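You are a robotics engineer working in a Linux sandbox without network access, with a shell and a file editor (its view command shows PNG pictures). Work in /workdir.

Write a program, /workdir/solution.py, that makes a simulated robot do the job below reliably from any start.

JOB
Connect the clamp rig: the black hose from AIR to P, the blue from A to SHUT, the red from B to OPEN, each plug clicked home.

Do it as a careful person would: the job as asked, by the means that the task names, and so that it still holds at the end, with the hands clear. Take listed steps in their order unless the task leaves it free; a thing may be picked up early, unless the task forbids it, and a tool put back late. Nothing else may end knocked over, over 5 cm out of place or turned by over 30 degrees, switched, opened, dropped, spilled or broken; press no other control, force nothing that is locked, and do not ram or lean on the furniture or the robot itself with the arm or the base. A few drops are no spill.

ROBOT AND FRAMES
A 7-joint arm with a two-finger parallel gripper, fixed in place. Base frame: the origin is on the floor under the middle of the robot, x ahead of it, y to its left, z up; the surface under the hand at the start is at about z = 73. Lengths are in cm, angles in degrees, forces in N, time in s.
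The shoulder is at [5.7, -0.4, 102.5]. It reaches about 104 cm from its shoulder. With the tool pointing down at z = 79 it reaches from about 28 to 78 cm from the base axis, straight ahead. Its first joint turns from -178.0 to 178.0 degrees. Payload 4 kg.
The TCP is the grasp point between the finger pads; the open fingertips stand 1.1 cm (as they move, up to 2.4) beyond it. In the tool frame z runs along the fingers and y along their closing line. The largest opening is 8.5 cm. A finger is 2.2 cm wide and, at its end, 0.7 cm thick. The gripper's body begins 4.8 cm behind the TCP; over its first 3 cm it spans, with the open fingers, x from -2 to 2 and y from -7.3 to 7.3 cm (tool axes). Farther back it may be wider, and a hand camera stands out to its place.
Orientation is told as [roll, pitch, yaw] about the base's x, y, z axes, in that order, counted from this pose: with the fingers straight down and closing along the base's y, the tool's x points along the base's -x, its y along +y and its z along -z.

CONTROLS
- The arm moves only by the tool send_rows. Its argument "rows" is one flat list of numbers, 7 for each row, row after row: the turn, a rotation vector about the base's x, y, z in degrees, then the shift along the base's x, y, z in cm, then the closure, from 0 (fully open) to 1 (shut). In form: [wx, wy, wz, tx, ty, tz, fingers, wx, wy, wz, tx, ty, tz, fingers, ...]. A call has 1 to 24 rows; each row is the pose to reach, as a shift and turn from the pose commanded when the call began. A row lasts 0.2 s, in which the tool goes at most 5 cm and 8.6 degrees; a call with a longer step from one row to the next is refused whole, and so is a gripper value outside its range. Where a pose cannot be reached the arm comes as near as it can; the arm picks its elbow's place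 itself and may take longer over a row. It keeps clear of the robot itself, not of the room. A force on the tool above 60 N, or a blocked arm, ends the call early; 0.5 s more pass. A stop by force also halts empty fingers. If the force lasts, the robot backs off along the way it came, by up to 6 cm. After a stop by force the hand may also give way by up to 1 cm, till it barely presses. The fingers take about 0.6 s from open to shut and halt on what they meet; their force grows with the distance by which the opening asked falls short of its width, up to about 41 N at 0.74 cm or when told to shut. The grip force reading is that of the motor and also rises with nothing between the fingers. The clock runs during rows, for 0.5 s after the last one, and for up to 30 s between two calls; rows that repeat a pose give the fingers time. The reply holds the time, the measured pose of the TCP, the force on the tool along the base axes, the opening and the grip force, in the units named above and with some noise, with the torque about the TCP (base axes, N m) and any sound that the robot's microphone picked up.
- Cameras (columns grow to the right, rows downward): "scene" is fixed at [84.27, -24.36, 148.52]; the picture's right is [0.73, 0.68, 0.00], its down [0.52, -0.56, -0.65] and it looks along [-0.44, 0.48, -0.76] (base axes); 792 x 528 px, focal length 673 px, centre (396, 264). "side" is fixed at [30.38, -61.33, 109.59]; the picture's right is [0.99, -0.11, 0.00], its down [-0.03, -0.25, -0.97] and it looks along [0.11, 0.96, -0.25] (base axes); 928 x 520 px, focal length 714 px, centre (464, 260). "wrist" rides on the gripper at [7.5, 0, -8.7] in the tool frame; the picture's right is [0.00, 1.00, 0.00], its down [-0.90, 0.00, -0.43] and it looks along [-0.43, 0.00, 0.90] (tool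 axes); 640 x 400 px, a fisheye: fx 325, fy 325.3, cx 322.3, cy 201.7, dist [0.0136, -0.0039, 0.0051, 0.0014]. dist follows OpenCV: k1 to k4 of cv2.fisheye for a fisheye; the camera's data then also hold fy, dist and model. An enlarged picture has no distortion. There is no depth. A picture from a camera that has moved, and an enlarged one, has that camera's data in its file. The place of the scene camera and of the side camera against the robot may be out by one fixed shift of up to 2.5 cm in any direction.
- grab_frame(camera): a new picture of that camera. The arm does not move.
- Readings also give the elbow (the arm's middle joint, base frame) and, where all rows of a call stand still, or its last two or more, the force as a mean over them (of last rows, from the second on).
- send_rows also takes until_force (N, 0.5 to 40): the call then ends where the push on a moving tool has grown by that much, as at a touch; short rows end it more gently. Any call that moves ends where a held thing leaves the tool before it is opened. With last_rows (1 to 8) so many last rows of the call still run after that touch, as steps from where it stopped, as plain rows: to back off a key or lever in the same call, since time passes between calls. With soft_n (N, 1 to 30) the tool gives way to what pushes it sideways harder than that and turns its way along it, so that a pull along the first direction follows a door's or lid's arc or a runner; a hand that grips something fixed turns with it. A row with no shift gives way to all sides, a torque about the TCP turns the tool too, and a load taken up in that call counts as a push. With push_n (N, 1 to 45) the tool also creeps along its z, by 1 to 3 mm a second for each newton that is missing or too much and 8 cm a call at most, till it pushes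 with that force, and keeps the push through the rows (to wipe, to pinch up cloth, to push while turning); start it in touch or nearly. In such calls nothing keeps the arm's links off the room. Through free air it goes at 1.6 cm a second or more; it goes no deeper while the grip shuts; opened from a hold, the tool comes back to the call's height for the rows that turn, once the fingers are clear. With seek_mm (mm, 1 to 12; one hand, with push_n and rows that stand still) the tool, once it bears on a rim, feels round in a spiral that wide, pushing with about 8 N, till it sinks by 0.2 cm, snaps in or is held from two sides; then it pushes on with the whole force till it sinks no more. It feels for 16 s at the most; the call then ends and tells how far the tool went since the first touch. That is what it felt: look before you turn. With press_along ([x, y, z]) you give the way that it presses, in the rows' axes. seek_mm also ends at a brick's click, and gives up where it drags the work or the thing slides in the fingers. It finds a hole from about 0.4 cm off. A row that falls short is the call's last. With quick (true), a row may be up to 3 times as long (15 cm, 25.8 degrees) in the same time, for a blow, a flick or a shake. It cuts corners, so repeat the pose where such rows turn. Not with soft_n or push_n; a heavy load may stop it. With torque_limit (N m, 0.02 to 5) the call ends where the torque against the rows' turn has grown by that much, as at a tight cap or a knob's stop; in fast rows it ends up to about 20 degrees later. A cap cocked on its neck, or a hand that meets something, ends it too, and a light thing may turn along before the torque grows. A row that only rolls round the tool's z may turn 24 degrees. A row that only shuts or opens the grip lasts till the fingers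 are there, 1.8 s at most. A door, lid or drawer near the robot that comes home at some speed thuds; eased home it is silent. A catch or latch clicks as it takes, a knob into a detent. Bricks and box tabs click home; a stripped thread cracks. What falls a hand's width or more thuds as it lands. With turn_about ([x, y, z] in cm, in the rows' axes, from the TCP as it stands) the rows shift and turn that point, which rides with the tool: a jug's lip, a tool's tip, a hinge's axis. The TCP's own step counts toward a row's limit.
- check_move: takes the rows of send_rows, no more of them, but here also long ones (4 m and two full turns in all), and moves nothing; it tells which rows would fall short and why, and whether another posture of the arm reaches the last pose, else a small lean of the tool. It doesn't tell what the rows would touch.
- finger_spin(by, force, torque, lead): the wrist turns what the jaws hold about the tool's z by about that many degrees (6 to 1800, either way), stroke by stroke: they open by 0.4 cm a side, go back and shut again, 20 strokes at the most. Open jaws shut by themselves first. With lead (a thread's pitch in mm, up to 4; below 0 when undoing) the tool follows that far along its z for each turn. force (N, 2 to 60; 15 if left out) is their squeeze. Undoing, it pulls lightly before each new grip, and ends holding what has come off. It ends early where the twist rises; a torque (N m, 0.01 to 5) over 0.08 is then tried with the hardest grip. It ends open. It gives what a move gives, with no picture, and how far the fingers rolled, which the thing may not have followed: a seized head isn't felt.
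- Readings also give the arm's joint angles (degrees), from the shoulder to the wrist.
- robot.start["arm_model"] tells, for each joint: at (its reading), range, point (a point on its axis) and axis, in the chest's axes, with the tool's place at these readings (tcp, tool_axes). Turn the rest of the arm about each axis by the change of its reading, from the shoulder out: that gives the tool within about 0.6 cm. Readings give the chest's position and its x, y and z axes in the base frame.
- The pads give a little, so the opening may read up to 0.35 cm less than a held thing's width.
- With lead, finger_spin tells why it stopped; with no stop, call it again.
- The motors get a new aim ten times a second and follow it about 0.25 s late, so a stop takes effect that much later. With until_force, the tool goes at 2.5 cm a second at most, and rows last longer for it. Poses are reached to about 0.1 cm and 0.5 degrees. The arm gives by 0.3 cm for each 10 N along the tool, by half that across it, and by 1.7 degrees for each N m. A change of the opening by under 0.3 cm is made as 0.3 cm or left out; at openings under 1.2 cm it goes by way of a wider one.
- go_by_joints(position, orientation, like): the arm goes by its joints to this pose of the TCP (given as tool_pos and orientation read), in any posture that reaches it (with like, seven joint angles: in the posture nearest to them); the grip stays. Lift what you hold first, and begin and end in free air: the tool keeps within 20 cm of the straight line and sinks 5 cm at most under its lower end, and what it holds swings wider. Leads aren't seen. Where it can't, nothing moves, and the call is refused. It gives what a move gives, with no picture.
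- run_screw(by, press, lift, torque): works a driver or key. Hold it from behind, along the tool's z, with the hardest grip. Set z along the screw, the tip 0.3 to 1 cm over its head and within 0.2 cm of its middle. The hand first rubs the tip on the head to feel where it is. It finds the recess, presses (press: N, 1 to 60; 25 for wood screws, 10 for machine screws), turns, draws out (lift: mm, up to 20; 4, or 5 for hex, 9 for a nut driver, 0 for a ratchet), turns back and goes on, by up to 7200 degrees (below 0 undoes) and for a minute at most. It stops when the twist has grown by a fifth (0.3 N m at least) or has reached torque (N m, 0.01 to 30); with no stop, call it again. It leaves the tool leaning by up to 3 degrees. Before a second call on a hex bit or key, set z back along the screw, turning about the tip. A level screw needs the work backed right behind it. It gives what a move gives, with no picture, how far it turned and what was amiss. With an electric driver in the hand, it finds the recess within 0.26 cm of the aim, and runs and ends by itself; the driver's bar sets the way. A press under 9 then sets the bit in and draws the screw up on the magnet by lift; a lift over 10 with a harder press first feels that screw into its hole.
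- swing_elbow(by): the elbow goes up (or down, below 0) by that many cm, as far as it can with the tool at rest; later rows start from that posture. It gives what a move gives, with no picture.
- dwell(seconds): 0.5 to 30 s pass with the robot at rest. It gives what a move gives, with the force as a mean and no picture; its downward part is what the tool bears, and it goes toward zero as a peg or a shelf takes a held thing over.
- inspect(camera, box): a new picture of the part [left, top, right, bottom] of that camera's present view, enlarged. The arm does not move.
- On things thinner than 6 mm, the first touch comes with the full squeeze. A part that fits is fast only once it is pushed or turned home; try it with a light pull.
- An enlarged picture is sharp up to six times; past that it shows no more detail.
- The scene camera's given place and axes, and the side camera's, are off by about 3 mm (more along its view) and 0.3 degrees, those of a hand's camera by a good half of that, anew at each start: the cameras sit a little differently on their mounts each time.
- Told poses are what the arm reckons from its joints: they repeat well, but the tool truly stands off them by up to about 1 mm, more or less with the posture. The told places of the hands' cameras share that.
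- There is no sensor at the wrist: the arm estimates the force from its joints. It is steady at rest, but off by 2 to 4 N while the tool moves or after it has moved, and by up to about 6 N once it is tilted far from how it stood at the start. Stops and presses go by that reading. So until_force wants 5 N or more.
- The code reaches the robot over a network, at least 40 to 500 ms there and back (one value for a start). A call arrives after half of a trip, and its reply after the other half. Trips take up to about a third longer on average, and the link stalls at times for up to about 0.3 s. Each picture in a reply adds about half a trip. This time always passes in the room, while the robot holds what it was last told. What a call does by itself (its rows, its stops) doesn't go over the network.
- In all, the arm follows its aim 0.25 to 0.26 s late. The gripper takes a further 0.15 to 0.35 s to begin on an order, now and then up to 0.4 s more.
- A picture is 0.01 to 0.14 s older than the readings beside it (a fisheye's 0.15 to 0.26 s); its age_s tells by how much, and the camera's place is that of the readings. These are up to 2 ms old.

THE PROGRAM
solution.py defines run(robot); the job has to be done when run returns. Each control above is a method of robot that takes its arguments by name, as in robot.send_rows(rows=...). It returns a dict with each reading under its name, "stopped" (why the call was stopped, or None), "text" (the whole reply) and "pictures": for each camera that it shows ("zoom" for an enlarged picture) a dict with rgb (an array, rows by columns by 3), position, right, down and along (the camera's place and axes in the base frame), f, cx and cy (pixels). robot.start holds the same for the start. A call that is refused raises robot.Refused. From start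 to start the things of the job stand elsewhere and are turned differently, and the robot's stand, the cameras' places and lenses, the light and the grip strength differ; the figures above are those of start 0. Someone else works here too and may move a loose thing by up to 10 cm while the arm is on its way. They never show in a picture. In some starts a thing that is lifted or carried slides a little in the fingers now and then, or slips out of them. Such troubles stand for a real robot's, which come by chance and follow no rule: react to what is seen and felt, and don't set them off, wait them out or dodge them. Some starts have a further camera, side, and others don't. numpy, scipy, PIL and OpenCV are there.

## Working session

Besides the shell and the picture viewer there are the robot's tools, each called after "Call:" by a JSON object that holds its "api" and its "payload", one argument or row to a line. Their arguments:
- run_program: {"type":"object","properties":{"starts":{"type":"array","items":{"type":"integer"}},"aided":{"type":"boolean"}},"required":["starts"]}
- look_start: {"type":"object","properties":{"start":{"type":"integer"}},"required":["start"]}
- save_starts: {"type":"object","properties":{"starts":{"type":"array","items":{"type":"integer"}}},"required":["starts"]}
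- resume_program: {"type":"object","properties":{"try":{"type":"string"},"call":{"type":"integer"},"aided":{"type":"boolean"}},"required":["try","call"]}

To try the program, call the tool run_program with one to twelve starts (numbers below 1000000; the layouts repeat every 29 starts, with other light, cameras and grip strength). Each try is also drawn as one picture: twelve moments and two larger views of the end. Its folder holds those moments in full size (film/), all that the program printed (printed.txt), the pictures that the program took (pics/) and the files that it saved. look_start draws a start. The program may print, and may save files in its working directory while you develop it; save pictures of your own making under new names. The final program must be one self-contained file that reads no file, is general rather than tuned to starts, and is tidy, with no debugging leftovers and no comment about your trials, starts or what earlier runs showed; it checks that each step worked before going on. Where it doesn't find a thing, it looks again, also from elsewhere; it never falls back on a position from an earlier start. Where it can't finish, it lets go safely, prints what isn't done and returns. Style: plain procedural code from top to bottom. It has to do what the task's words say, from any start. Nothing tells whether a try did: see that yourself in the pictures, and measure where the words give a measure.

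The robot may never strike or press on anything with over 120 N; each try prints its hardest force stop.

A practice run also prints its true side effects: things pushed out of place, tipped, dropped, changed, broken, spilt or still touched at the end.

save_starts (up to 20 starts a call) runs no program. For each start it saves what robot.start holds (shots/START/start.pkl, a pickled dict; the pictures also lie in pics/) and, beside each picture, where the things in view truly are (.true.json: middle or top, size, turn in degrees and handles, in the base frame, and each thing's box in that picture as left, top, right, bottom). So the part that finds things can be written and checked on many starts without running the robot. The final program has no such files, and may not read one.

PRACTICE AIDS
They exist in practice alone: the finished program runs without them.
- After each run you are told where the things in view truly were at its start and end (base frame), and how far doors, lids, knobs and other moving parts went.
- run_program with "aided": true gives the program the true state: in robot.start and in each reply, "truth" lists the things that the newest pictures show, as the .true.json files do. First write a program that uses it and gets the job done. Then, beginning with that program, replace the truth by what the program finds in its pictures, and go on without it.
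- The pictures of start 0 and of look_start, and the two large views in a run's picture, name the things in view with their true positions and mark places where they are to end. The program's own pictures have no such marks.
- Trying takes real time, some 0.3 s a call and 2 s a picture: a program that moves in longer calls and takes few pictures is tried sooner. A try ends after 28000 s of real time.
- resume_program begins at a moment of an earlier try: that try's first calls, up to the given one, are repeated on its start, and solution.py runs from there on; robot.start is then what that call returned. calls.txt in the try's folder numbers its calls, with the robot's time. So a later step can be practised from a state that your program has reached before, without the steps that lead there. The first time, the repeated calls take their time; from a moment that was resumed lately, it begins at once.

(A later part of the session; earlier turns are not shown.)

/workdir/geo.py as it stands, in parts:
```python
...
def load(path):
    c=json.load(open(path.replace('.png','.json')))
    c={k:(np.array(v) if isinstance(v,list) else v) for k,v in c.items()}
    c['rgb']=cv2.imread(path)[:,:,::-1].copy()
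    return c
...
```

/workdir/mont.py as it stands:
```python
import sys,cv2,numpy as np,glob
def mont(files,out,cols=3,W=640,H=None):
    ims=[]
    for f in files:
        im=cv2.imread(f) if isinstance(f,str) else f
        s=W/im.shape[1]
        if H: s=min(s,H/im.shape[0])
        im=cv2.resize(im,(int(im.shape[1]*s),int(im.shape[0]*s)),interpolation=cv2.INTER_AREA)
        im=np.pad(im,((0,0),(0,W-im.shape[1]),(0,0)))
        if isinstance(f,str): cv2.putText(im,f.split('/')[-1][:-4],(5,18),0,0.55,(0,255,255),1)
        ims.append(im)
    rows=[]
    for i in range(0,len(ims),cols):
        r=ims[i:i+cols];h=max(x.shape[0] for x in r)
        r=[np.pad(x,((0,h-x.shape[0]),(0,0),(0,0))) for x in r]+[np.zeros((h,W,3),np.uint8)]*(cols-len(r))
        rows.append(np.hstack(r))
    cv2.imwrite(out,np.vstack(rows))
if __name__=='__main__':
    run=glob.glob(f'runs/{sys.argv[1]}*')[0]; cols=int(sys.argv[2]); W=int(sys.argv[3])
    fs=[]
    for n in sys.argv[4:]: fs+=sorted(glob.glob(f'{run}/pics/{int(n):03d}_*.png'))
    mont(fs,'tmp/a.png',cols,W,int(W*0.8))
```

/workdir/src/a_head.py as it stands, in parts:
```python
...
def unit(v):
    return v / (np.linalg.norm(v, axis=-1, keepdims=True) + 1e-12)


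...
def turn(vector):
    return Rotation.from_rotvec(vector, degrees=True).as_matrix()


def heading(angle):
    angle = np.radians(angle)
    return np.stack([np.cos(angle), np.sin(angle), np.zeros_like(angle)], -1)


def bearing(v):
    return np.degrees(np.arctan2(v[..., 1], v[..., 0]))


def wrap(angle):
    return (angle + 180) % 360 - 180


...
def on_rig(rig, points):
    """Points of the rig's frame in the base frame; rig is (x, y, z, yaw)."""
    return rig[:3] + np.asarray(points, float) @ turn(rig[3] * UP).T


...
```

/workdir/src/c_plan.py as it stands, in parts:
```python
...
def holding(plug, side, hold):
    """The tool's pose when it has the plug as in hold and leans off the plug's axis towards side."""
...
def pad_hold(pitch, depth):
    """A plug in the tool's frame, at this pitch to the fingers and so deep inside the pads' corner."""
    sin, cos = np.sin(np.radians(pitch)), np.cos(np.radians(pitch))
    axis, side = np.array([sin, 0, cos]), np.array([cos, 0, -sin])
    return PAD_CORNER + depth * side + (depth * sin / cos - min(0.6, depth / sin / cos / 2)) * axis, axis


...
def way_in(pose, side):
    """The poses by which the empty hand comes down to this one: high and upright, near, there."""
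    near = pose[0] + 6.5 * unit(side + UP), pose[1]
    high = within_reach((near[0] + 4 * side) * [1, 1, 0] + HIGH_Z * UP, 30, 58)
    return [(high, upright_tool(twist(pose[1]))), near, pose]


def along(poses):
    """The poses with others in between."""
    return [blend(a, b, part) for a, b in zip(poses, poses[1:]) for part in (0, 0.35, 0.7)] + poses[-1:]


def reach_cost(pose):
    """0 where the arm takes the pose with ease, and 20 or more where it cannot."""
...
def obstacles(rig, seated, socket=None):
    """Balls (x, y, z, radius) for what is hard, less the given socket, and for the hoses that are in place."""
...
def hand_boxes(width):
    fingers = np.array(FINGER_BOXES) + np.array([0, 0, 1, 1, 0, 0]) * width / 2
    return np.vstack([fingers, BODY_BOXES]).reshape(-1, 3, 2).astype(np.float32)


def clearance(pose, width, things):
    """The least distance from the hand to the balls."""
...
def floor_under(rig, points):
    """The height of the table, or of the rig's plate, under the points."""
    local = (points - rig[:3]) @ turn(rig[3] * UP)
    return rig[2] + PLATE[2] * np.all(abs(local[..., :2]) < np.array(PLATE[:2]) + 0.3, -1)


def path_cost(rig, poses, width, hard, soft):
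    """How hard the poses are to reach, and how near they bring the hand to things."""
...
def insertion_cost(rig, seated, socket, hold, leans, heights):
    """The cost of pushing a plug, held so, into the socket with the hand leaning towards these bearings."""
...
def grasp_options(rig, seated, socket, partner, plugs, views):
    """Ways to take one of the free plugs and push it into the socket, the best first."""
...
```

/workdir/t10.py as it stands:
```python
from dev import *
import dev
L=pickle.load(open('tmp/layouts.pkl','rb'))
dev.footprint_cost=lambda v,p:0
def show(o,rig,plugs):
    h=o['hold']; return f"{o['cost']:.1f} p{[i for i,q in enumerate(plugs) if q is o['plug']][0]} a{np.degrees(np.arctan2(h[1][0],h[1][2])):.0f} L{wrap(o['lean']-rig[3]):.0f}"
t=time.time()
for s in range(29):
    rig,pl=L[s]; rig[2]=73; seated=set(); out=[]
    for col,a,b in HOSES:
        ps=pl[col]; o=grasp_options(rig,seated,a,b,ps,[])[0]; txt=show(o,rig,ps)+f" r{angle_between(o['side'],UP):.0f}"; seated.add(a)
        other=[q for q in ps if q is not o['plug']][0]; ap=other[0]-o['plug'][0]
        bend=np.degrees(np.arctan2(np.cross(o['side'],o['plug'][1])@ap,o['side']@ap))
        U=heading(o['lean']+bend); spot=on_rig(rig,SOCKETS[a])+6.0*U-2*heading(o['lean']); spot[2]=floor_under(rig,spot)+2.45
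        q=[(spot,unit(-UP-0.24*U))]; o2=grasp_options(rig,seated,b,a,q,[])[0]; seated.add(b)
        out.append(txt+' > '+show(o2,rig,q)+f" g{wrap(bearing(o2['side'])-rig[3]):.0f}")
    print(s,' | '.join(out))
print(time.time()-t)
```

View /workdir/tmp/a.png

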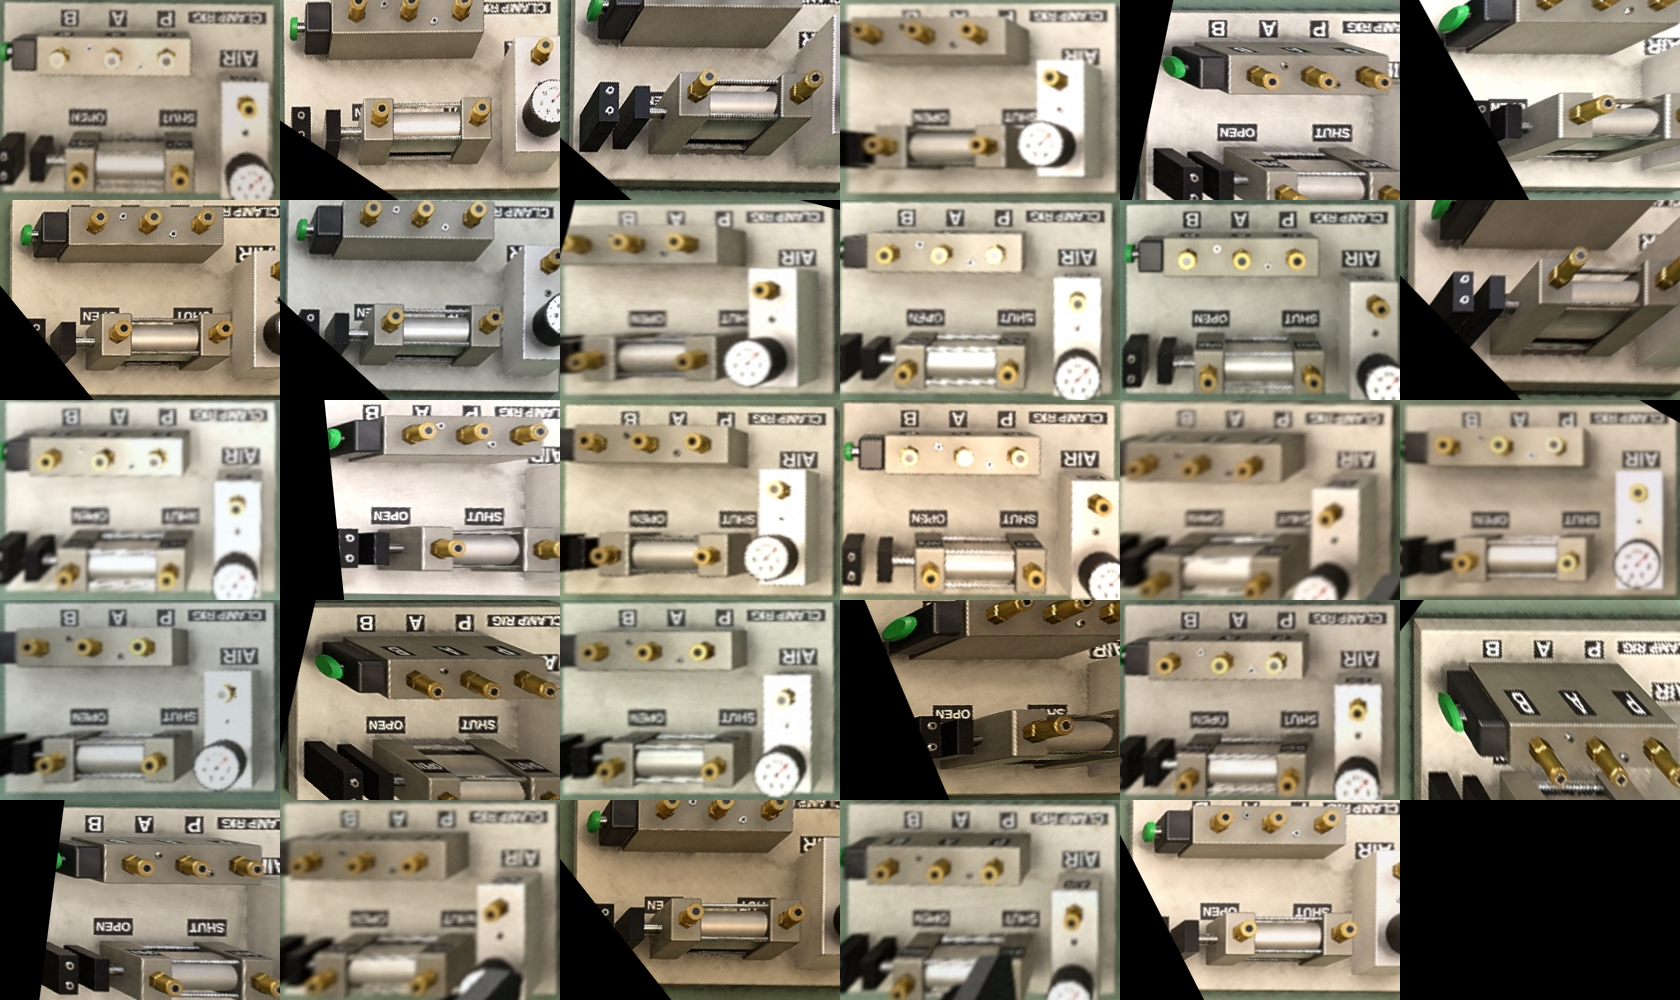

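```bash
cd /workdir; python3 t10.py
```

```text
0 3.9 p1 a45 L-104 r0 > 14.6 p0 a39 L-4 g26 | 2.8 p1 a45 L26 r0 > 14.6 p0 a39 L16 g26 | 3.6 p1 a51 L16 r0 > 16.5 p0 a57 L-14 g6
1 2.0 p1 a39 L-102 r0 > 15.0 p0 a33 L-132 g-171 | 4.7 p1 a51 L-52 r0 > 16.4 p0 a39 L-12 g-61 | 4.2 p1 a57 L-52 r0 > 3.3 p0 a45 L-12 g-61
2 4.8 p1 a39 L-175 r0 > 0.1 p0 a39 L-135 g-166 | 2.6 p1 a39 L25 r0 > 14.6 p0 a39 L15 g25 | 3.3 p1 a51 L25 r0 > 16.0 p0 a33 L35 g64
3 5.7 p1 a63 L-179 r0 > 2.2 p0 a33 L51 g10 | 3.8 p1 a39 L-49 r0 > 6.9 p0 a39 L21 g-58 | 3.4 p1 a39 L-59 r0 > 2.8 p0 a39 L1 g-19
4 2.5 p0 a45 L-0 r8 > 1.1 p0 a39 L-20 g-161 | 4.6 p1 a45 L20 r2 > 14.6 p0 a39 L30 g29 | 4.0 p1 a45 L-40 r0 > 1.9 p0 a39 L-0 g-39
5 3.8 p1 a57 L-175 r0 > 0.1 p0 a39 L-125 g-166 | 4.9 p1 a51 L-55 r0 > 18.7 p0 a39 L-15 g-64 | 3.8 p1 a51 L-55 r0 > 4.2 p0 a45 L-15 g-64
6 2.9 p1 a45 L-99 r0 > 13.5 p0 a33 L-129 g-168 | 5.0 p1 a57 L-59 r3 > 17.7 p0 a33 L-9 g-9 | 4.5 p1 a51 L-59 r0 > 4.7 p0 a39 L-9 g-19
7 4.3 p1 a63 L177 r0 > 0.3 p0 a45 L-143 g-173 | 2.9 p1 a39 L27 r0 > 14.6 p0 a39 L17 g27 | 2.9 p1 a39 L17 r0 > 18.7 p0 a57 L-13 g7
8 5.9 p1 a63 L178 r0 > 1.7 p0 a33 L58 g8 | 4.0 p1 a39 L18 r0 > 14.6 p0 a39 L28 g27 | 3.2 p1 a39 L-52 r0 > 2.1 p0 a39 L28 g-22
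9 5.0 p1 a63 L-178 r0 > 2.2 p0 a39 L-38 g-178 | 4.1 p1 a39 L-48 r0 > 5.1 p0 a39 L12 g-57 | 3.3 p1 a39 L-58 r0 > 2.0 p0 a39 L12 g-8
10 4.1 p1 a63 L-103 r2 > 14.6 p0 a39 L-3 g27 | 3.8 p1 a45 L17 r2 > 14.6 p0 a39 L17 g17 | 3.7 p1 a51 L17 r0 > 19.8 p0 a57 L-13 g8
11 3.5 p1 a33 L-101 r0 > 9.9 p0 a33 L-131 g-171 | 2.6 p1 a39 L29 r0 > 14.8 p0 a45 L19 g29 | 2.8 p1 a39 L19 r0 > 15.7 p0 a33 L49 g68
12 4.0 p1 a63 L-175 r0 > 1.0 p0 a45 L-145 g-165 | 3.5 p1 a39 L15 r0 > 14.6 p0 a39 L35 g34 | 4.0 p1 a39 L-35 r0 > 2.1 p0 a39 L-5 g-44
13 2.9 p0 a45 L-2 r8 > 0.1 p0 a39 L28 g-32 | 5.4 p1 a57 L-52 r0 > 15.4 p0 a39 L8 g-61 | 5.3 p1 a63 L-52 r0 > 3.0 p0 a45 L-12 g-61
14 3.4 p0 a39 L0 r8 > 0.6 p0 a45 L50 g-20 | 4.3 p1 a39 L-50 r0 > 9.5 p0 a39 L20 g-59 | 3.8 p1 a39 L-60 r0 > 2.6 p0 a39 L10 g-10
15 17.7 p1 a63 L176 r10 > 2.4 p0 a33 L56 g15 | 4.3 p1 a39 L-54 r0 > 15.3 p0 a39 L16 g-63 | 3.7 p1 a51 L-54 r0 > 3.6 p0 a45 L-14 g-63
16 4.5 p1 a63 L-178 r2 > 1.6 p0 a39 L-138 g-168 | 3.8 p1 a39 L22 r2 > 14.6 p0 a39 L12 g22 | 3.5 p1 a45 L-38 r0 > 2.2 p0 a39 L-8 g-47
17 5.9 p0 a63 L3 r2 > 0.3 p0 a39 L53 g-17 | 2.7 p1 a39 L-57 r1 > 12.7 p0 a33 L83 g13 | 3.4 p1 a39 L-57 r0 > 2.1 p0 a39 L13 g-17
18 3.5 p1 a45 L-175 r0 > 1.7 p0 a45 L-145 g-166 | 5.2 p1 a51 L-45 r0 > 2.4 p0 a39 L15 g-54 | 4.8 p1 a63 L-55 r0 > 2.1 p0 a39 L5 g-15
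19 5.0 p1 a63 L-179 r0 > 0.6 p0 a39 L-69 g-160 | 4.2 p1 a45 L-49 r0 > 10.1 p0 a39 L-9 g-58 | 3.5 p1 a45 L-59 r0 > 3.9 p0 a45 L-9 g-68
20 4.7 p1 a63 L-175 r0 > 1.9 p0 a45 L-35 g-166 | 4.7 p1 a45 L-45 r0 > 2.3 p0 a39 L15 g-54 | 3.3 p1 a45 L-55 r0 > 2.1 p0 a39 L5 g-15
21 4.2 p1 a63 L179 r0 > 0.1 p0 a39 L-121 g-172 | 4.7 p1 a51 L-51 r0 > 15.1 p0 a39 L-11 g-61 | 4.4 p1 a57 L-51 r0 > 4.3 p0 a57 L-21 g-61
22 2.3 p0 a39 L1 r1 > 0.1 p0 a39 L-129 g162 | 1.0 p1 a45 L31 r0 > 14.8 p0 a45 L11 g21 | 3.9 p1 a63 L21 r0 > 20.3 p0 a33 L41 g70
23 5.9 p1 a63 L-177 r0 > 2.0 p0 a39 L-77 g-177 | 4.9 p1 a57 L-57 r6 > 18.1 p0 a33 L13 g-66 | 3.2 p1 a39 L-57 r0 > 5.8 p0 a45 L-37 g-66
24 3.1 p0 a39 L-2 r7 > 0.1 p0 a39 L48 g-12 | 6.2 p1 a63 L-52 r0 > 9.9 p0 a39 L18 g-61 | 5.0 p1 a63 L-62 r0 > 2.6 p0 a39 L-2 g-12
25 4.2 p1 a57 L-178 r0 > 1.0 p0 a39 L-58 g-169 | 4.4 p1 a45 L-48 r0 > 6.6 p0 a39 L12 g-57 | 3.5 p1 a45 L-58 r0 > 4.7 p0 a33 L2 g-18
26 5.9 p1 a63 L179 r2 > 2.0 p0 a39 L-21 g-161 | 3.2 p1 a39 L19 r2 > 14.6 p0 a39 L29 g28 | 3.9 p1 a39 L-41 r2 > 1.7 p0 a39 L-1 g-40
27 3.6 p1 a51 L177 r2 > 0.1 p0 a39 L-133 g-173 | 4.7 p1 a51 L7 r2 > 15.4 p0 a33 L17 g17 | 4.4 p1 a57 L-53 r2 > 2.2 p0 a39 L-3 g-23
28 25.0 p1 a45 L-180 r0 > 1.8 p0 a39 L-50 g-180 | 4.3 p1 a39 L-50 r0 > 8.1 p0 a39 L20 g-60 | 3.4 p1 a45 L-60 r0 > 2.7 p0 a39 L0 g-11
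111.693687915802
```

```bash
cd /workdir; cat > t12.py <<'E'
from dev import *
import dev
L=pickle.load(open('tmp/layouts.pkl','rb'))
dev.footprint_cost=lambda v,p:0
def brk(rig,poses,hard,soft):
    corners=np.array([(x,sg*y,z) for xs,ys,zs in hand_boxes(GAP) for x in xs for y in ys for z in zs for sg in (-1,1)])
    out=[]
    for pose in poses:
        pts=pose[0]+corners@pose[1].T; h=pts[:,2]-floor_under(rig,pts)
        d=[clearance(pose,GAP,hard[i:i+1]) for i in range(len(hard))]; k=np.argmin(d)
        out.append(f"reach {reach_cost(pose):.1f} tips {h[:32].min():.1f} rest {h[32:].min():.1f} hard {min(d):.2f} at {((hard[k,:3]-rig[:3])@turn(rig[3]*UP)).round(1)} soft {clearance(pose,GAP,soft):.1f}")
    return '\n   '.join(out)
for s in (0,1):
    rig,pl=L[s]; rig[2]=73; seated=set()
    for col,a,b in HOSES:
        ps=pl[col]; o=grasp_options(rig,seated,a,b,ps,[])[0]; seated.add(a)
        other=[q for q in ps if q is not o['plug']][0]; ap=other[0]-o['plug'][0]
        bend=np.degrees(np.arctan2(np.cross(o['side'],o['plug'][1])@ap,o['side']@ap))
        U=heading(o['lean']+bend); spot=on_rig(rig,SOCKETS[a])+6.0*U-2*heading(o['lean']); spot[2]=floor_under(rig,spot)+2.45
        q=[(spot,unit(-UP-0.24*U))]; o2=grasp_options(rig,seated,b,a,q,[])[0]
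        hard,soft=obstacles(rig,seated); pose=holding(q[0],o2['side'],o2['hold'])
        print(s,col,'lean',wrap(o['lean']-rig[3]).round(),'bend',round(bend),'spot',((spot-rig[:3])@turn(rig[3]*UP)).round(1),'cost',o2['cost'].round(1),'push',insertion_cost(rig,seated,b,o2['hold'],np.array([o2['lean']]),[3,8]))
        print('  ',brk(rig,along(way_in(pose,o2['side']))[4:],hard,soft))
        seated.add(b)
E
python3 t12.py
```

```text
0 black lean -104.0 bend 88 spot [-3.7 -0.5  3.5] cost 14.6 push [0.]
   reach 0.0 tips 3.4 rest 3.9 hard 0.01 at [-1.3  3.2  5.2] soft 92.4
   reach 0.0 tips 1.9 rest 2.5 hard 0.00 at [-1.3  3.2  5.2] soft 91.0
   reach 0.0 tips 0.7 rest 1.2 hard 0.00 at [-1.3  3.2  5.2] soft 89.8
0 blue lean 26.0 bend 88 spot [-2.1 -0.5  3.5] cost 14.6 push [0.]
   reach 0.0 tips 3.6 rest 5.8 hard 0.22 at [0.7 3.2 5.2] soft 5.3
   reach 0.0 tips 2.0 rest 4.2 hard 0.00 at [-0.3  3.2  5.2] soft 4.8
   reach 0.0 tips 0.6 rest 2.8 hard 0.00 at [-1.3  3.2  5.2] soft 4.0
0 red lean 16.0 bend 88 spot [3.6 0.2 3.5] cost 16.5 push [0.52447391]
   reach 0.0 tips 3.4 rest 3.5 hard 0.76 at [6.6 3.2 5.2] soft 5.5
   reach 0.0 tips 1.8 rest 1.9 hard 0.00 at [5.6 3.2 5.2] soft 5.2
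   reach 0.0 tips 0.4 rest 0.5 hard 0.00 at [6.6 3.2 5.2] soft 4.9
1 black lean -102.0 bend 88 spot [-3.7 -0.3  3.5] cost 15.0 push [0.]
   reach 0.0 tips 4.5 rest 7.8 hard 0.36 at [-10.   -0.8   8.9] soft 100.4
   reach 0.0 tips 2.8 rest 6.0 hard 0.36 at [-10.   -0.8   8.9] soft 99.1
   reach 0.0 tips 1.2 rest 4.5 hard 0.10 at [-4.9 -3.3  4.5] soft 98.1
1 blue lean -52.0 bend 88 spot [ 5.8 -0.   3.5] cost 16.4 push [3.07692308]
   reach 0.0 tips 3.7 rest 6.0 hard 0.13 at [ 7.  -5.1  5.3] soft 6.7
   reach 0.0 tips 2.1 rest 4.4 hard 0.03 at [ 5.4 -3.4  4.5] soft 5.7
   reach 0.0 tips 0.7 rest 3.0 hard 0.27 at [ 4.5 -3.4  4.5] soft 5.1
1 red lean -52.0 bend 88 spot [10.6 -0.   3.5] cost 3.3 push [0.68152471]
   reach 0.0 tips 3.9 rest 6.6 hard 1.35 at [10.9 -3.7  4.2] soft 7.1
   reach 0.0 tips 2.1 rest 5.0 hard 0.47 at [10.  -3.7  4.2] soft 6.2
   reach 0.0 tips 0.7 rest 3.4 hard 0.37 at [ 9.1 -3.4  4.5] soft 5.4
```

```bash
cd /workdir; cat > t13.py <<'E'
from dev import *
import dev
dev.reach_cost=lambda p:0*p[0][...,0]
dev.within_reach=lambda p,a,b:p
rig=np.array([50,0,73,0.]); 
for seated,a in (({'AIR'},'AIR'),({'AIR','P','A'},'A'),({'AIR','P','A','SHUT','B'},'B')):
    hard,soft=obstacles(rig,seated); print(a)
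    leans=np.arange(0,360,10.); sides=heading(leans); x0,y0=np.rint(SOCKETS[a][:2])
    print('   ',' '.join(f'{x:6.0f}' for x in np.arange(x0-9,x0+9.1,1)))
    for y in np.arange(y0+9,y0-9.1,-1):
        row=[]
        for x in np.arange(x0-9,x0+9.1,1):
            spot=on_rig(rig,[x,y,0]); z=floor_under(rig,spot)
            if any(b[0]-0.7<x<b[1]+0.7 and b[2]-0.7<y<b[3]+0.7 for b in BLOCKS) or not 4<np.hypot(x-x0,y-y0)<9.3: row.append('     .'); continue
            spot[2]=z+2.45; best=(99,0)
            for pitch in (33,39):
                pose=holding((spot,-UP),sides,pad_hold(pitch,0.5)); c=path_cost(rig,along(way_in(pose,sides))[3:],GAP,hard,soft)
                best=min(best,(c.min(),leans[c.argmin()]))
            row.append(f'{best[0]:2.0f}/{best[1]:03.0f}')
        print(f'{y:3.0f}',' '.join(row))
E
python3 t13.py
```

```text
AIR
       -19    -18    -17    -16    -15    -14    -13    -12    -11    -10     -9     -8     -7     -6     -5     -4     -3     -2     -1
  8      .      .      .      .      .      .      .      .      .      .      .      .      .      .      .      .      .      .      .
  7      .      .      .      .      .  0/150  1/180      .      .      .      .      . 14/050 14/050      .      .      .      .      .
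  6      .      .      .  0/110  0/130  0/150  1/180      .      .      .      .      . 14/070 14/060      .      .      .      .      .
  5      .      .  0/110  0/120  0/130  0/150  1/180      .      .      .      .      . 14/000 14/000      .      .      .      .      .
  4      .      .  0/120  0/130  0/140  0/150  1/180      .      .      .      .      . 14/020 14/020      .      .      .      .      .
  3      .  0/110  0/120  0/130  0/140  0/150  1/180      .      .      .      .      . 14/030 14/040      .      .      .      .      .
  2      .  0/110  0/120  0/130  0/140  0/150  1/180      .      .      .      .      . 14/040  8/310  2/300  1/290  1/280  1/270      .
  1  0/100  0/110  0/120  0/130  0/140  0/150      .      .      .      .      .      .      .  3/330  2/290  2/280  2/270  2/270  2/270
  0  0/100  0/110  0/120  0/130  0/140  0/150      .      .      .      .      .      .      . 13/310  3/290 13/010  8/350 12/350 13/010
 -1  0/100  0/110  0/120  0/130  0/140      .      .      .      .      .      .      .      .      . 12/020 12/020 11/020 11/020 11/020
 -2  0/100  0/110  0/120  0/130  0/140  0/150      .      .      .      .      .      .      . 10/050 10/060  8/070  3/070  2/080  2/090
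 -3  0/100  0/110  0/120  0/130  0/140  0/150      .      .      .      .      .      .      . 14/040      .      .      .      .      .
 -4      .  0/110  0/120  0/130  0/140  0/160  0/200      .      .      .      .      .  8/230 14/220      .      .      .      .      .
 -5      .  0/110  0/120  0/130  0/140  0/160  0/200  0/220  0/240      .  0/250  1/240  2/220  2/210      .      .      .      .      .
 -6      .      .  0/110  0/120  0/140  0/150  0/190  0/210  0/220  0/220  0/220  0/220  0/210  1/210      .      .      .      .      .
 -7      .      .  0/110  0/120  0/140  0/150  0/150  0/160  0/170  0/190  0/190  0/200  0/200  0/210      .      .      .      .      .
 -8      .      .      .  0/120  0/130  0/150  0/150  0/160  0/170  0/180  0/190  0/190  0/190  0/200  0/240  0/270      .      .      .
 -9      .      .      .      .      .  0/150  0/150  0/160  0/000  0/170  0/180  0/180  0/190  0/190      .      .      .      .      .
-10      .      .      .      .      .      .      .  0/210  0/240  0/240  0/240  0/240      .      .      .      .      .      .      .
A
        -7     -6     -5     -4     -3     -2     -1      0      1      2      3      4      5      6      7      8      9     10     11
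  4      .      .      .      .      .      .      .      .      .      .      .      .      .      .      .      .      .      .      .
  3      .      .      .      .      .      .      .      .      .      .      .      .      .      .      .      .      .      .      .
  2      .      .      . 14/080 14/010 14/010 14/000 14/030 14/040 14/040 14/050 14/070 14/000  9/310  2/300  2/290      .      .      .
  1      .      . 14/070 14/090 14/020 14/010 14/010 14/030 14/040 14/050 13/340  9/330  7/320  7/340  5/340  2/330  2/320      .      .
  0      .      . 14/080 14/090 14/020 14/020 14/020 14/020 14/050 14/350 14/070 14/080  7/010  2/000  2/000  2/000  2/350      .      .
 -1      . 14/070 14/080 14/030 14/040 13/040 13/040 12/040 13/040      . 14/070 13/020 14/020  5/030  2/030  2/040  2/120  2/070      .
 -2      . 10/050 10/060  8/070  3/070  2/080  2/090      .      .      .      .      .  2/090  2/090  1/100  1/100  1/100  1/090      .
 -3 14/060 14/050      .      .      .      .      .      .      .      .      .      .      .      .      .      .      .  2/090  2/090
 -4  8/230 14/220      .      .      .      .      .      .      .      .      .      .      .      .      .      .      .      .      .
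 -5  2/220  2/210      .      .      .      .      .      .      .      .      .      .      .      .      .      .      .      .      .
 -6  0/210  1/210      .      .      .      .      .      .      .      .      .      .      .      .      .      .      .      .      .
 -7  0/200  0/210      .      .      .      .      .      .      .      .      .      .      .      .      .      .      .      .      .
 -8      .  0/200  0/240  0/270  0/270  0/270  0/270      .      .      .      .      .  0/270  0/270  0/270  0/270  0/270  0/270      .
 -9      .  0/190  0/220  0/240  0/250  0/250  0/250  0/250  0/250      .  0/250  0/250  0/250  0/250  0/250  0/250  0/250  0/250      .
-10      .      .  0/240  0/240  0/240  0/240  0/240  0/240  0/240  0/240  0/240  0/240  0/240  0/240  0/240  0/240  0/240      .      .
-11      .      .  0/210  0/210  0/210  0/210  0/210  0/210  0/210  0/220  0/220  0/220  0/210  0/210  0/220  0/220  0/220      .      .
-12      .      .      .  0/180  0/190  0/190  0/190  0/200  0/200  0/200  0/210  0/200  0/200  0/200  0/210  0/210      .      .      .
-13      .      .      .      .      .  0/180  0/180  0/190  0/190  0/200  0/190  0/190  0/000  0/000      .      .      .      .      .
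-14      .      .      .      .      .      .      .  0/000  0/000  0/000  0/000  0/000      .      .      .      .      .      .      .
B
        -2     -1      0      1      2      3      4      5      6      7      8      9     10     11     12     13     14     15     16
  4      .      .      .      .      .      .      .      .      .      .      .      .      .      .      .      .      .      .      .
  3      .      .      .      .      .      .      .      .      .      .      .      .      .      .      .      .      .      .      .
  2      .      .      . 14/040 14/040 14/050 14/070 14/000 14/000 14/000 14/000 14/000 14/000 14/000  2/300  1/300      .      .      .
  1      .      . 14/030 14/040 14/050 14/060 14/070 14/000 14/000  9/350  7/340  2/330  2/320  2/310  2/320  1/330  0/000      .      .
  0      .      . 14/030 14/050 14/060 14/070 14/080  7/010  2/010  2/000  2/000  2/350  2/350  2/350  2/350  1/340  0/000      .      .
 -1      . 13/040 12/040 13/040 13/040 14/070 14/080 14/020  5/030      .  2/040  2/120  2/070  2/070  2/020  1/030  0/020  0/000      .
 -2      . 15/040 14/040 12/060  4/070  2/080  2/090      .      .      .      .      .  1/090  1/090  1/090  1/090  0/020  0/000      .
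 -3      .      .      .      .      .      .      .      .      .      .      .      .      .  2/090  2/090  1/080  0/030  0/000  0/000
 -4      .      .      .      .      .      .      .      .      .      .      .      .      .      .      .      .      .  0/000  0/000
 -5      .      .      .      .      .      .      .      .      .      .      .      .      .      .      .      .      .  0/000  0/000
 -6      .      .      .      .      .      .      .      .      .      .      .      .      .      .      .      .      .  0/000  0/000
 -7      .      .      .      .      .      .      .      .      .      .      .      .      .      .      .      .      .  0/000  0/000
 -8      .  0/270  0/270  0/270  0/270  0/270  0/270      .      .      .      .      .  0/270  0/270  0/270  0/270  0/300  0/000      .
 -9      .  0/250  0/250  0/250  0/250  0/250  0/250  0/250  0/250      .  0/250  0/250  0/250  0/250  0/250  0/250  0/260  0/000      .
-10      .      .  0/240  0/240  0/240  0/240  0/240  0/240  0/240  0/240  0/240  0/240  0/240  0/240  0/240  0/240  0/240      .      .
-11      .      .  0/210  0/210  0/220  0/220  0/220  0/210  0/210  0/220  0/220  0/220  0/210  0/210  0/220  0/000  0/000      .      .
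-12      .      .      .  0/200  0/200  0/210  0/200  0/200  0/200  0/210  0/210  0/200  0/200  0/000  0/000  0/000      .      .      .
-13      .      .      .      .      .  0/190  0/190  0/190  0/000  0/000  0/000  0/000  0/000  0/000      .      .      .      .      .
-14      .      .      .      .      .      .      .  0/000  0/000  0/000  0/000  0/000      .      .      .      .      .      .      .
```

```bash
cd /workdir; cat t5.py; cat runs/009_start0/calls.txt | cut -c1-150 | head -60; cat t7.py | head -40; cat mont.py
```

```text
from dev import *
import dev; dev.DEBUG=True
ims=[]
for col,ns,mid in (('black',(5,7,10),(49,21)),('blue',(60,62,64),(40,28)),('red',(118,120,123),(38,35)),('black',(32,34,37),(47,6)),('blue',(89,91,94),(51,0))):
    ps=[pic('009',n) for n in ns]; t=time.time(); vs=[view_of(p,33) for p in ps]
    pl=find_plugs(vs,col,mid,12,73); print(col,round(time.time()-t,1),'s')
    for q in pl: print('  ',desc(q),[round(float(colour_score([v],col,*q)),2) for v in vs])
    ims+=[overlay(p,[(PLUG_EDGES,*q) for q in pl],500,1.5) for p in ps]
mont(ims,'tmp/a.png',5,400)
1 4.6 s send_rows
2 7.3 s send_rows
3 9.1 s send_rows
4 9.1 s inspect
5 11.5 s send_rows
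6 11.6 s inspect
7 13.4 s send_rows
8 13.4 s inspect
9 17.5 s send_rows
10 19.2 s send_rows
11 20.2 s send_rows
12 25.3 s send_rows
13 29.2 s send_rows
14 29.3 s grab_frame
15 31.8 s send_rows
16 31.9 s inspect
17 32.0 s inspect
18 33.8 s send_rows
19 33.8 s inspect
20 37.8 s send_rows
21 39.3 s send_rows
22 41.1 s send_rows
23 41.1 s grab_frame
24 41.2 s grab_frame
25 43.4 s send_rows
26 43.5 s inspect
27 45.8 s send_rows
28 45.9 s inspect
29 47.9 s send_rows
30 47.9 s inspect
31 50.7 s send_rows
32 50.8 s inspect
33 52.5 s send_rows
34 54.0 s send_rows
35 54.0 s inspect
36 55.8 s send_rows
37 57.6 s send_rows
38 57.6 s inspect
39 57.7 s inspect
40 59.5 s send_rows
41 59.5 s inspect
42 62.6 s send_rows
43 64.1 s send_rows
44 66.1 s send_rows
45 66.2 s grab_frame
46 66.3 s grab_frame
47 69.9 s send_rows
48 71.6 s send_rows
49 71.7 s inspect
50 73.9 s send_rows
51 73.9 s inspect
52 75.7 s send_rows
53 75.8 s inspect
54 78.5 s send_rows
55 80.3 s send_rows
56 81.7 s send_rows
57 86.3 s send_rows
58 90.8 s send_rows
59 95.4 s send_rows
60 96.1 s send_rows
from dev import *
ims=[]
for run,n,col,al,tr in (('009',22,'black',45,''),('009',24,'black',45,'53.3,8.3,82.3 t1'),('009',47,'black',32,''),('009',50,'black',32,'47.0,2.5,82.2 t12'),('009',78,'blue',45,'45.7, -2.0, 89.3 t1'),('009',81,'blue',45,'45.6,-2.1,82.4 t1'),('009',104,'blue',32,'57.2, 1.4, 89.5 t33'),('009',106,'blue',32,'57.1,0.8,82.8 t33')):
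    p=pic(run,n); v=tview(p); t=time.time(); h,m=fit_held(v,col,(np.array([-0.5,0,2]),np.array([np.sin(np.radians(al)),0,np.cos(np.radians(al))]))); q=(v['tool'][0]+v['tool'][1]@h[0],v['tool'][1]@h[1])
    print(n,h[0].round(2),np.degrees([np.arctan2(h[1][0],h[1][2]),h[1][1]]).round(1),round(m,2),desc(q),'|',tr,round(time.time()-t,1))
    ims.append(overlay(p,[(HELD_EDGES,*q)],int(v['scale']*5.4*1.5),1.5))
ims=[np.clip(255*(i/255.)**0.6,0,255).astype(np.uint8)[:,i.shape[1]//5:-i.shape[1]//5] for i in ims]
mont(ims,'tmp/a.png',4,450)
import sys,cv2,numpy as np,glob
def mont(files,out,cols=3,W=640,H=None):
    ims=[]
    for f in files:
        im=cv2.imread(f) if isinstance(f,str) else f
        s=W/im.shape[1]
        if H: s=min(s,H/im.shape[0])
        im=cv2.resize(im,(int(im.shape[1]*s),int(im.shape[0]*s)),interpolation=cv2.INTER_AREA)
        im=np.pad(im,((0,0),(0,W-im.shape[1]),(0,0)))
        if isinstance(f,str): cv2.putText(im,f.split('/')[-1][:-4],(5,18),0,0.55,(0,255,255),1)
        ims.append(im)
    rows=[]
    for i in range(0,len(ims),cols):
        r=ims[i:i+cols];h=max(x.shape[0] for x in r)
        r=[np.pad(x,((0,h-x.shape[0]),(0,0),(0,0))) for x in r]+[np.zeros((h,W,3),np.uint8)]*(cols-len(r))
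        rows.append(np.hstack(r))
    cv2.imwrite(out,np.vstack(rows))
if __name__=='__main__':
    run=glob.glob(f'runs/{sys.argv[1]}*')[0]; cols=int(sys.argv[2]); W=int(sys.argv[3])
    fs=[]
    for n in sys.argv[4:]: fs+=sorted(glob.glob(f'{run}/pics/{int(n):03d}_*.png'))
    mont(fs,'tmp/a.png',cols,W,int(W*0.8))
```

```bash
cd /workdir; python3 - <<'E'
from dev import *
L=pickle.load(open('tmp/layouts.pkl','rb'))
for s in range(29):
    rig,pl=L[s]; st=pickle.load(open(f'shots/{s}/start.pkl','rb'))
    o=rig[:3]-SHOULDER; az=bearing(o)
    txt=f"{s:2d} rig r{np.hypot(*o[:2]):.0f} az{az:.0f} rel{wrap(rig[3]-az):.0f} | tool r{np.hypot(*(np.array(st['tool_pos'])-SHOULDER)[:2]):.0f} az{bearing(np.array(st['tool_pos'])-SHOULDER):.0f} z{st['tool_pos'][2]:.0f} J7 {st['joint angles'][6]:.0f} J3 {st['joint angles'][2]:.0f}|"
    for c in pl:
        m=np.mean([p[0] for p in pl[c]],0); l=(m-rig[:3])@turn(rig[3]*UP); oo=m-SHOULDER
        txt+=f" {c[:3]} ({l[0]:.0f},{l[1]:.0f}) r{np.hypot(*oo[:2]):.0f} d{wrap(bearing(pl[c][1][1])-bearing(oo)):.0f}"
    print(txt)
E
```

```text
 0 rig r45 az-2 rel-104 | tool r40 az6 z105 J7 152 J3 -63| bla (-21,-8) r48 d-31 blu (-25,-18) r44 d143 red (-32,-23) r48 d152
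 1 rig r60 az17 rel-85 | tool r49 az56 z100 J7 124 J3 -0| bla (-27,-8) r57 d25 blu (-30,-20) r47 d173 red (-37,-23) r49 d171
 2 rig r43 az-92 rel-103 | tool r48 az-44 z102 J7 -134 J3 5| bla (-24,-17) r42 d-42 blu (-29,-20) r44 d137 red (-35,-25) r48 d146
 3 rig r40 az-3 rel-58 | tool r50 az39 z105 J7 140 J3 -4| bla (-23,6) r40 d-32 blu (-31,6) r41 d139 red (-37,9) r46 d128
 4 rig r38 az2 rel-82 | tool r45 az89 z101 J7 90 J3 -3| bla (-31,2) r48 d-48 blu (-38,-2) r48 d132 red (-46,-7) r51 d124
 5 rig r60 az17 rel-82 | tool r49 az50 z100 J7 129 J3 -2| bla (-23,-11) r51 d7 blu (-30,-18) r47 d173 red (-37,-23) r47 d173
 6 rig r60 az24 rel-85 | tool r46 az45 z104 J7 134 J3 -2| bla (-20,-9) r53 d9 blu (-25,-17) r47 d176 red (-33,-18) r50 d142
 7 rig r40 az-11 rel-96 | tool r41 az58 z100 J7 122 J3 -1| bla (-26,-7) r44 d-36 blu (-31,-20) r41 d137 red (-39,-21) r47 d124
 8 rig r38 az-14 rel-74 | tool r49 az28 z99 J7 138 J3 -33| bla (-28,-1) r40 d-27 blu (-37,-6) r41 d139 red (-46,-8) r45 d117
 9 rig r42 az-7 rel-75 | tool r38 az4 z106 J7 133 J3 80| bla (-22,0) r42 d-28 blu (-29,-3) r41 d150 red (-37,-7) r42 d125
10 rig r54 az-13 rel-104 | tool r48 az-11 z101 J7 -152 J3 42| bla (-18,-18) r46 d-20 blu (-21,-25) r43 d159 red (-27,-29) r46 d153
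11 rig r42 az5 rel-105 | tool r43 az63 z104 J7 116 J3 -3| bla (-19,-9) r44 d-53 blu (-27,-17) r44 d133 red (-34,-24) r47 d129
12 rig r43 az-6 rel-89 | tool r36 az17 z109 J7 134 J3 -85| bla (-23,-1) r48 d-18 blu (-32,-12) r44 d143 red (-39,-14) r49 d126
13 rig r49 az-2 rel-66 | tool r46 az66 z101 J7 114 J3 -0| bla (-25,12) r57 d-23 blu (-36,4) r51 d142 red (-44,5) r56 d164
14 rig r42 az-1 rel-69 | tool r49 az33 z108 J7 142 J3 -14| bla (-24,3) r43 d-59 blu (-36,0) r44 d133 red (-43,2) r49 d120
15 rig r45 az-13 rel-53 | tool r49 az-26 z104 J7 -139 J3 40| bla (-26,2) r39 d4 blu (-34,4) r41 d149 red (-42,8) r46 d153
16 rig r42 az-6 rel-87 | tool r42 az46 z108 J7 133 J3 -3| bla (-22,2) r48 d-16 blu (-27,-8) r41 d151 red (-34,-9) r45 d147
17 rig r38 az-4 rel-59 | tool r40 az12 z103 J7 145 J3 -64| bla (-18,11) r44 d-54 blu (-30,6) r40 d144 red (-38,12) r48 d110
18 rig r45 az6 rel-81 | tool r49 az31 z103 J7 140 J3 -26| bla (-26,3) r51 d-32 blu (-34,-1) r51 d134 red (-41,1) r57 d132
19 rig r54 az22 rel-73 | tool r42 az52 z109 J7 129 J3 1| bla (-25,-8) r44 d-3 blu (-32,-12) r43 d164 red (-41,-11) r47 d133
20 rig r44 az-7 rel-78 | tool r44 az21 z105 J7 142 J3 -50| bla (-26,-4) r42 d-37 blu (-34,-6) r44 d143 red (-42,-9) r47 d138
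21 rig r59 az22 rel-81 | tool r45 az82 z98 J7 96 J3 -4| bla (-21,-11) r49 d-3 blu (-27,-15) r47 d173 red (-35,-16) r49 d179
22 rig r42 az7 rel-108 | tool r41 az29 z105 J7 141 J3 -35| bla (-22,-1) r52 d-31 blu (-23,-11) r46 d139 red (-33,-12) r54 d129
23 rig r51 az-16 rel-57 | tool r41 az44 z102 J7 135 J3 -6| bla (-26,-1) r42 d-3 blu (-33,0) r43 d170 red (-42,-2) r43 d127
24 rig r47 az0 rel-78 | tool r36 az81 z108 J7 100 J3 -0| bla (-31,9) r59 d-36 blu (-39,0) r55 d136 red (-46,3) r62 d110
25 rig r52 az-11 rel-71 | tool r41 az29 z107 J7 142 J3 -34| bla (-28,-0) r50 d2 blu (-34,-6) r46 d152 red (-42,-10) r46 d139
26 rig r40 az-14 rel-84 | tool r41 az76 z105 J7 104 J3 0| bla (-32,-8) r43 d-25 blu (-36,-15) r41 d140 red (-44,-16) r46 d128
27 rig r52 az-8 rel-89 | tool r40 az18 z105 J7 140 J3 -63| bla (-23,-3) r53 d-19 blu (-28,-15) r46 d154 red (-35,-15) r50 d146
28 rig r44 az-98 rel-72 | tool r49 az-28 z101 J7 -136 J3 40| bla (-23,-5) r38 d-11 blu (-35,-7) r41 d141 red (-43,-6) r46 d143
```

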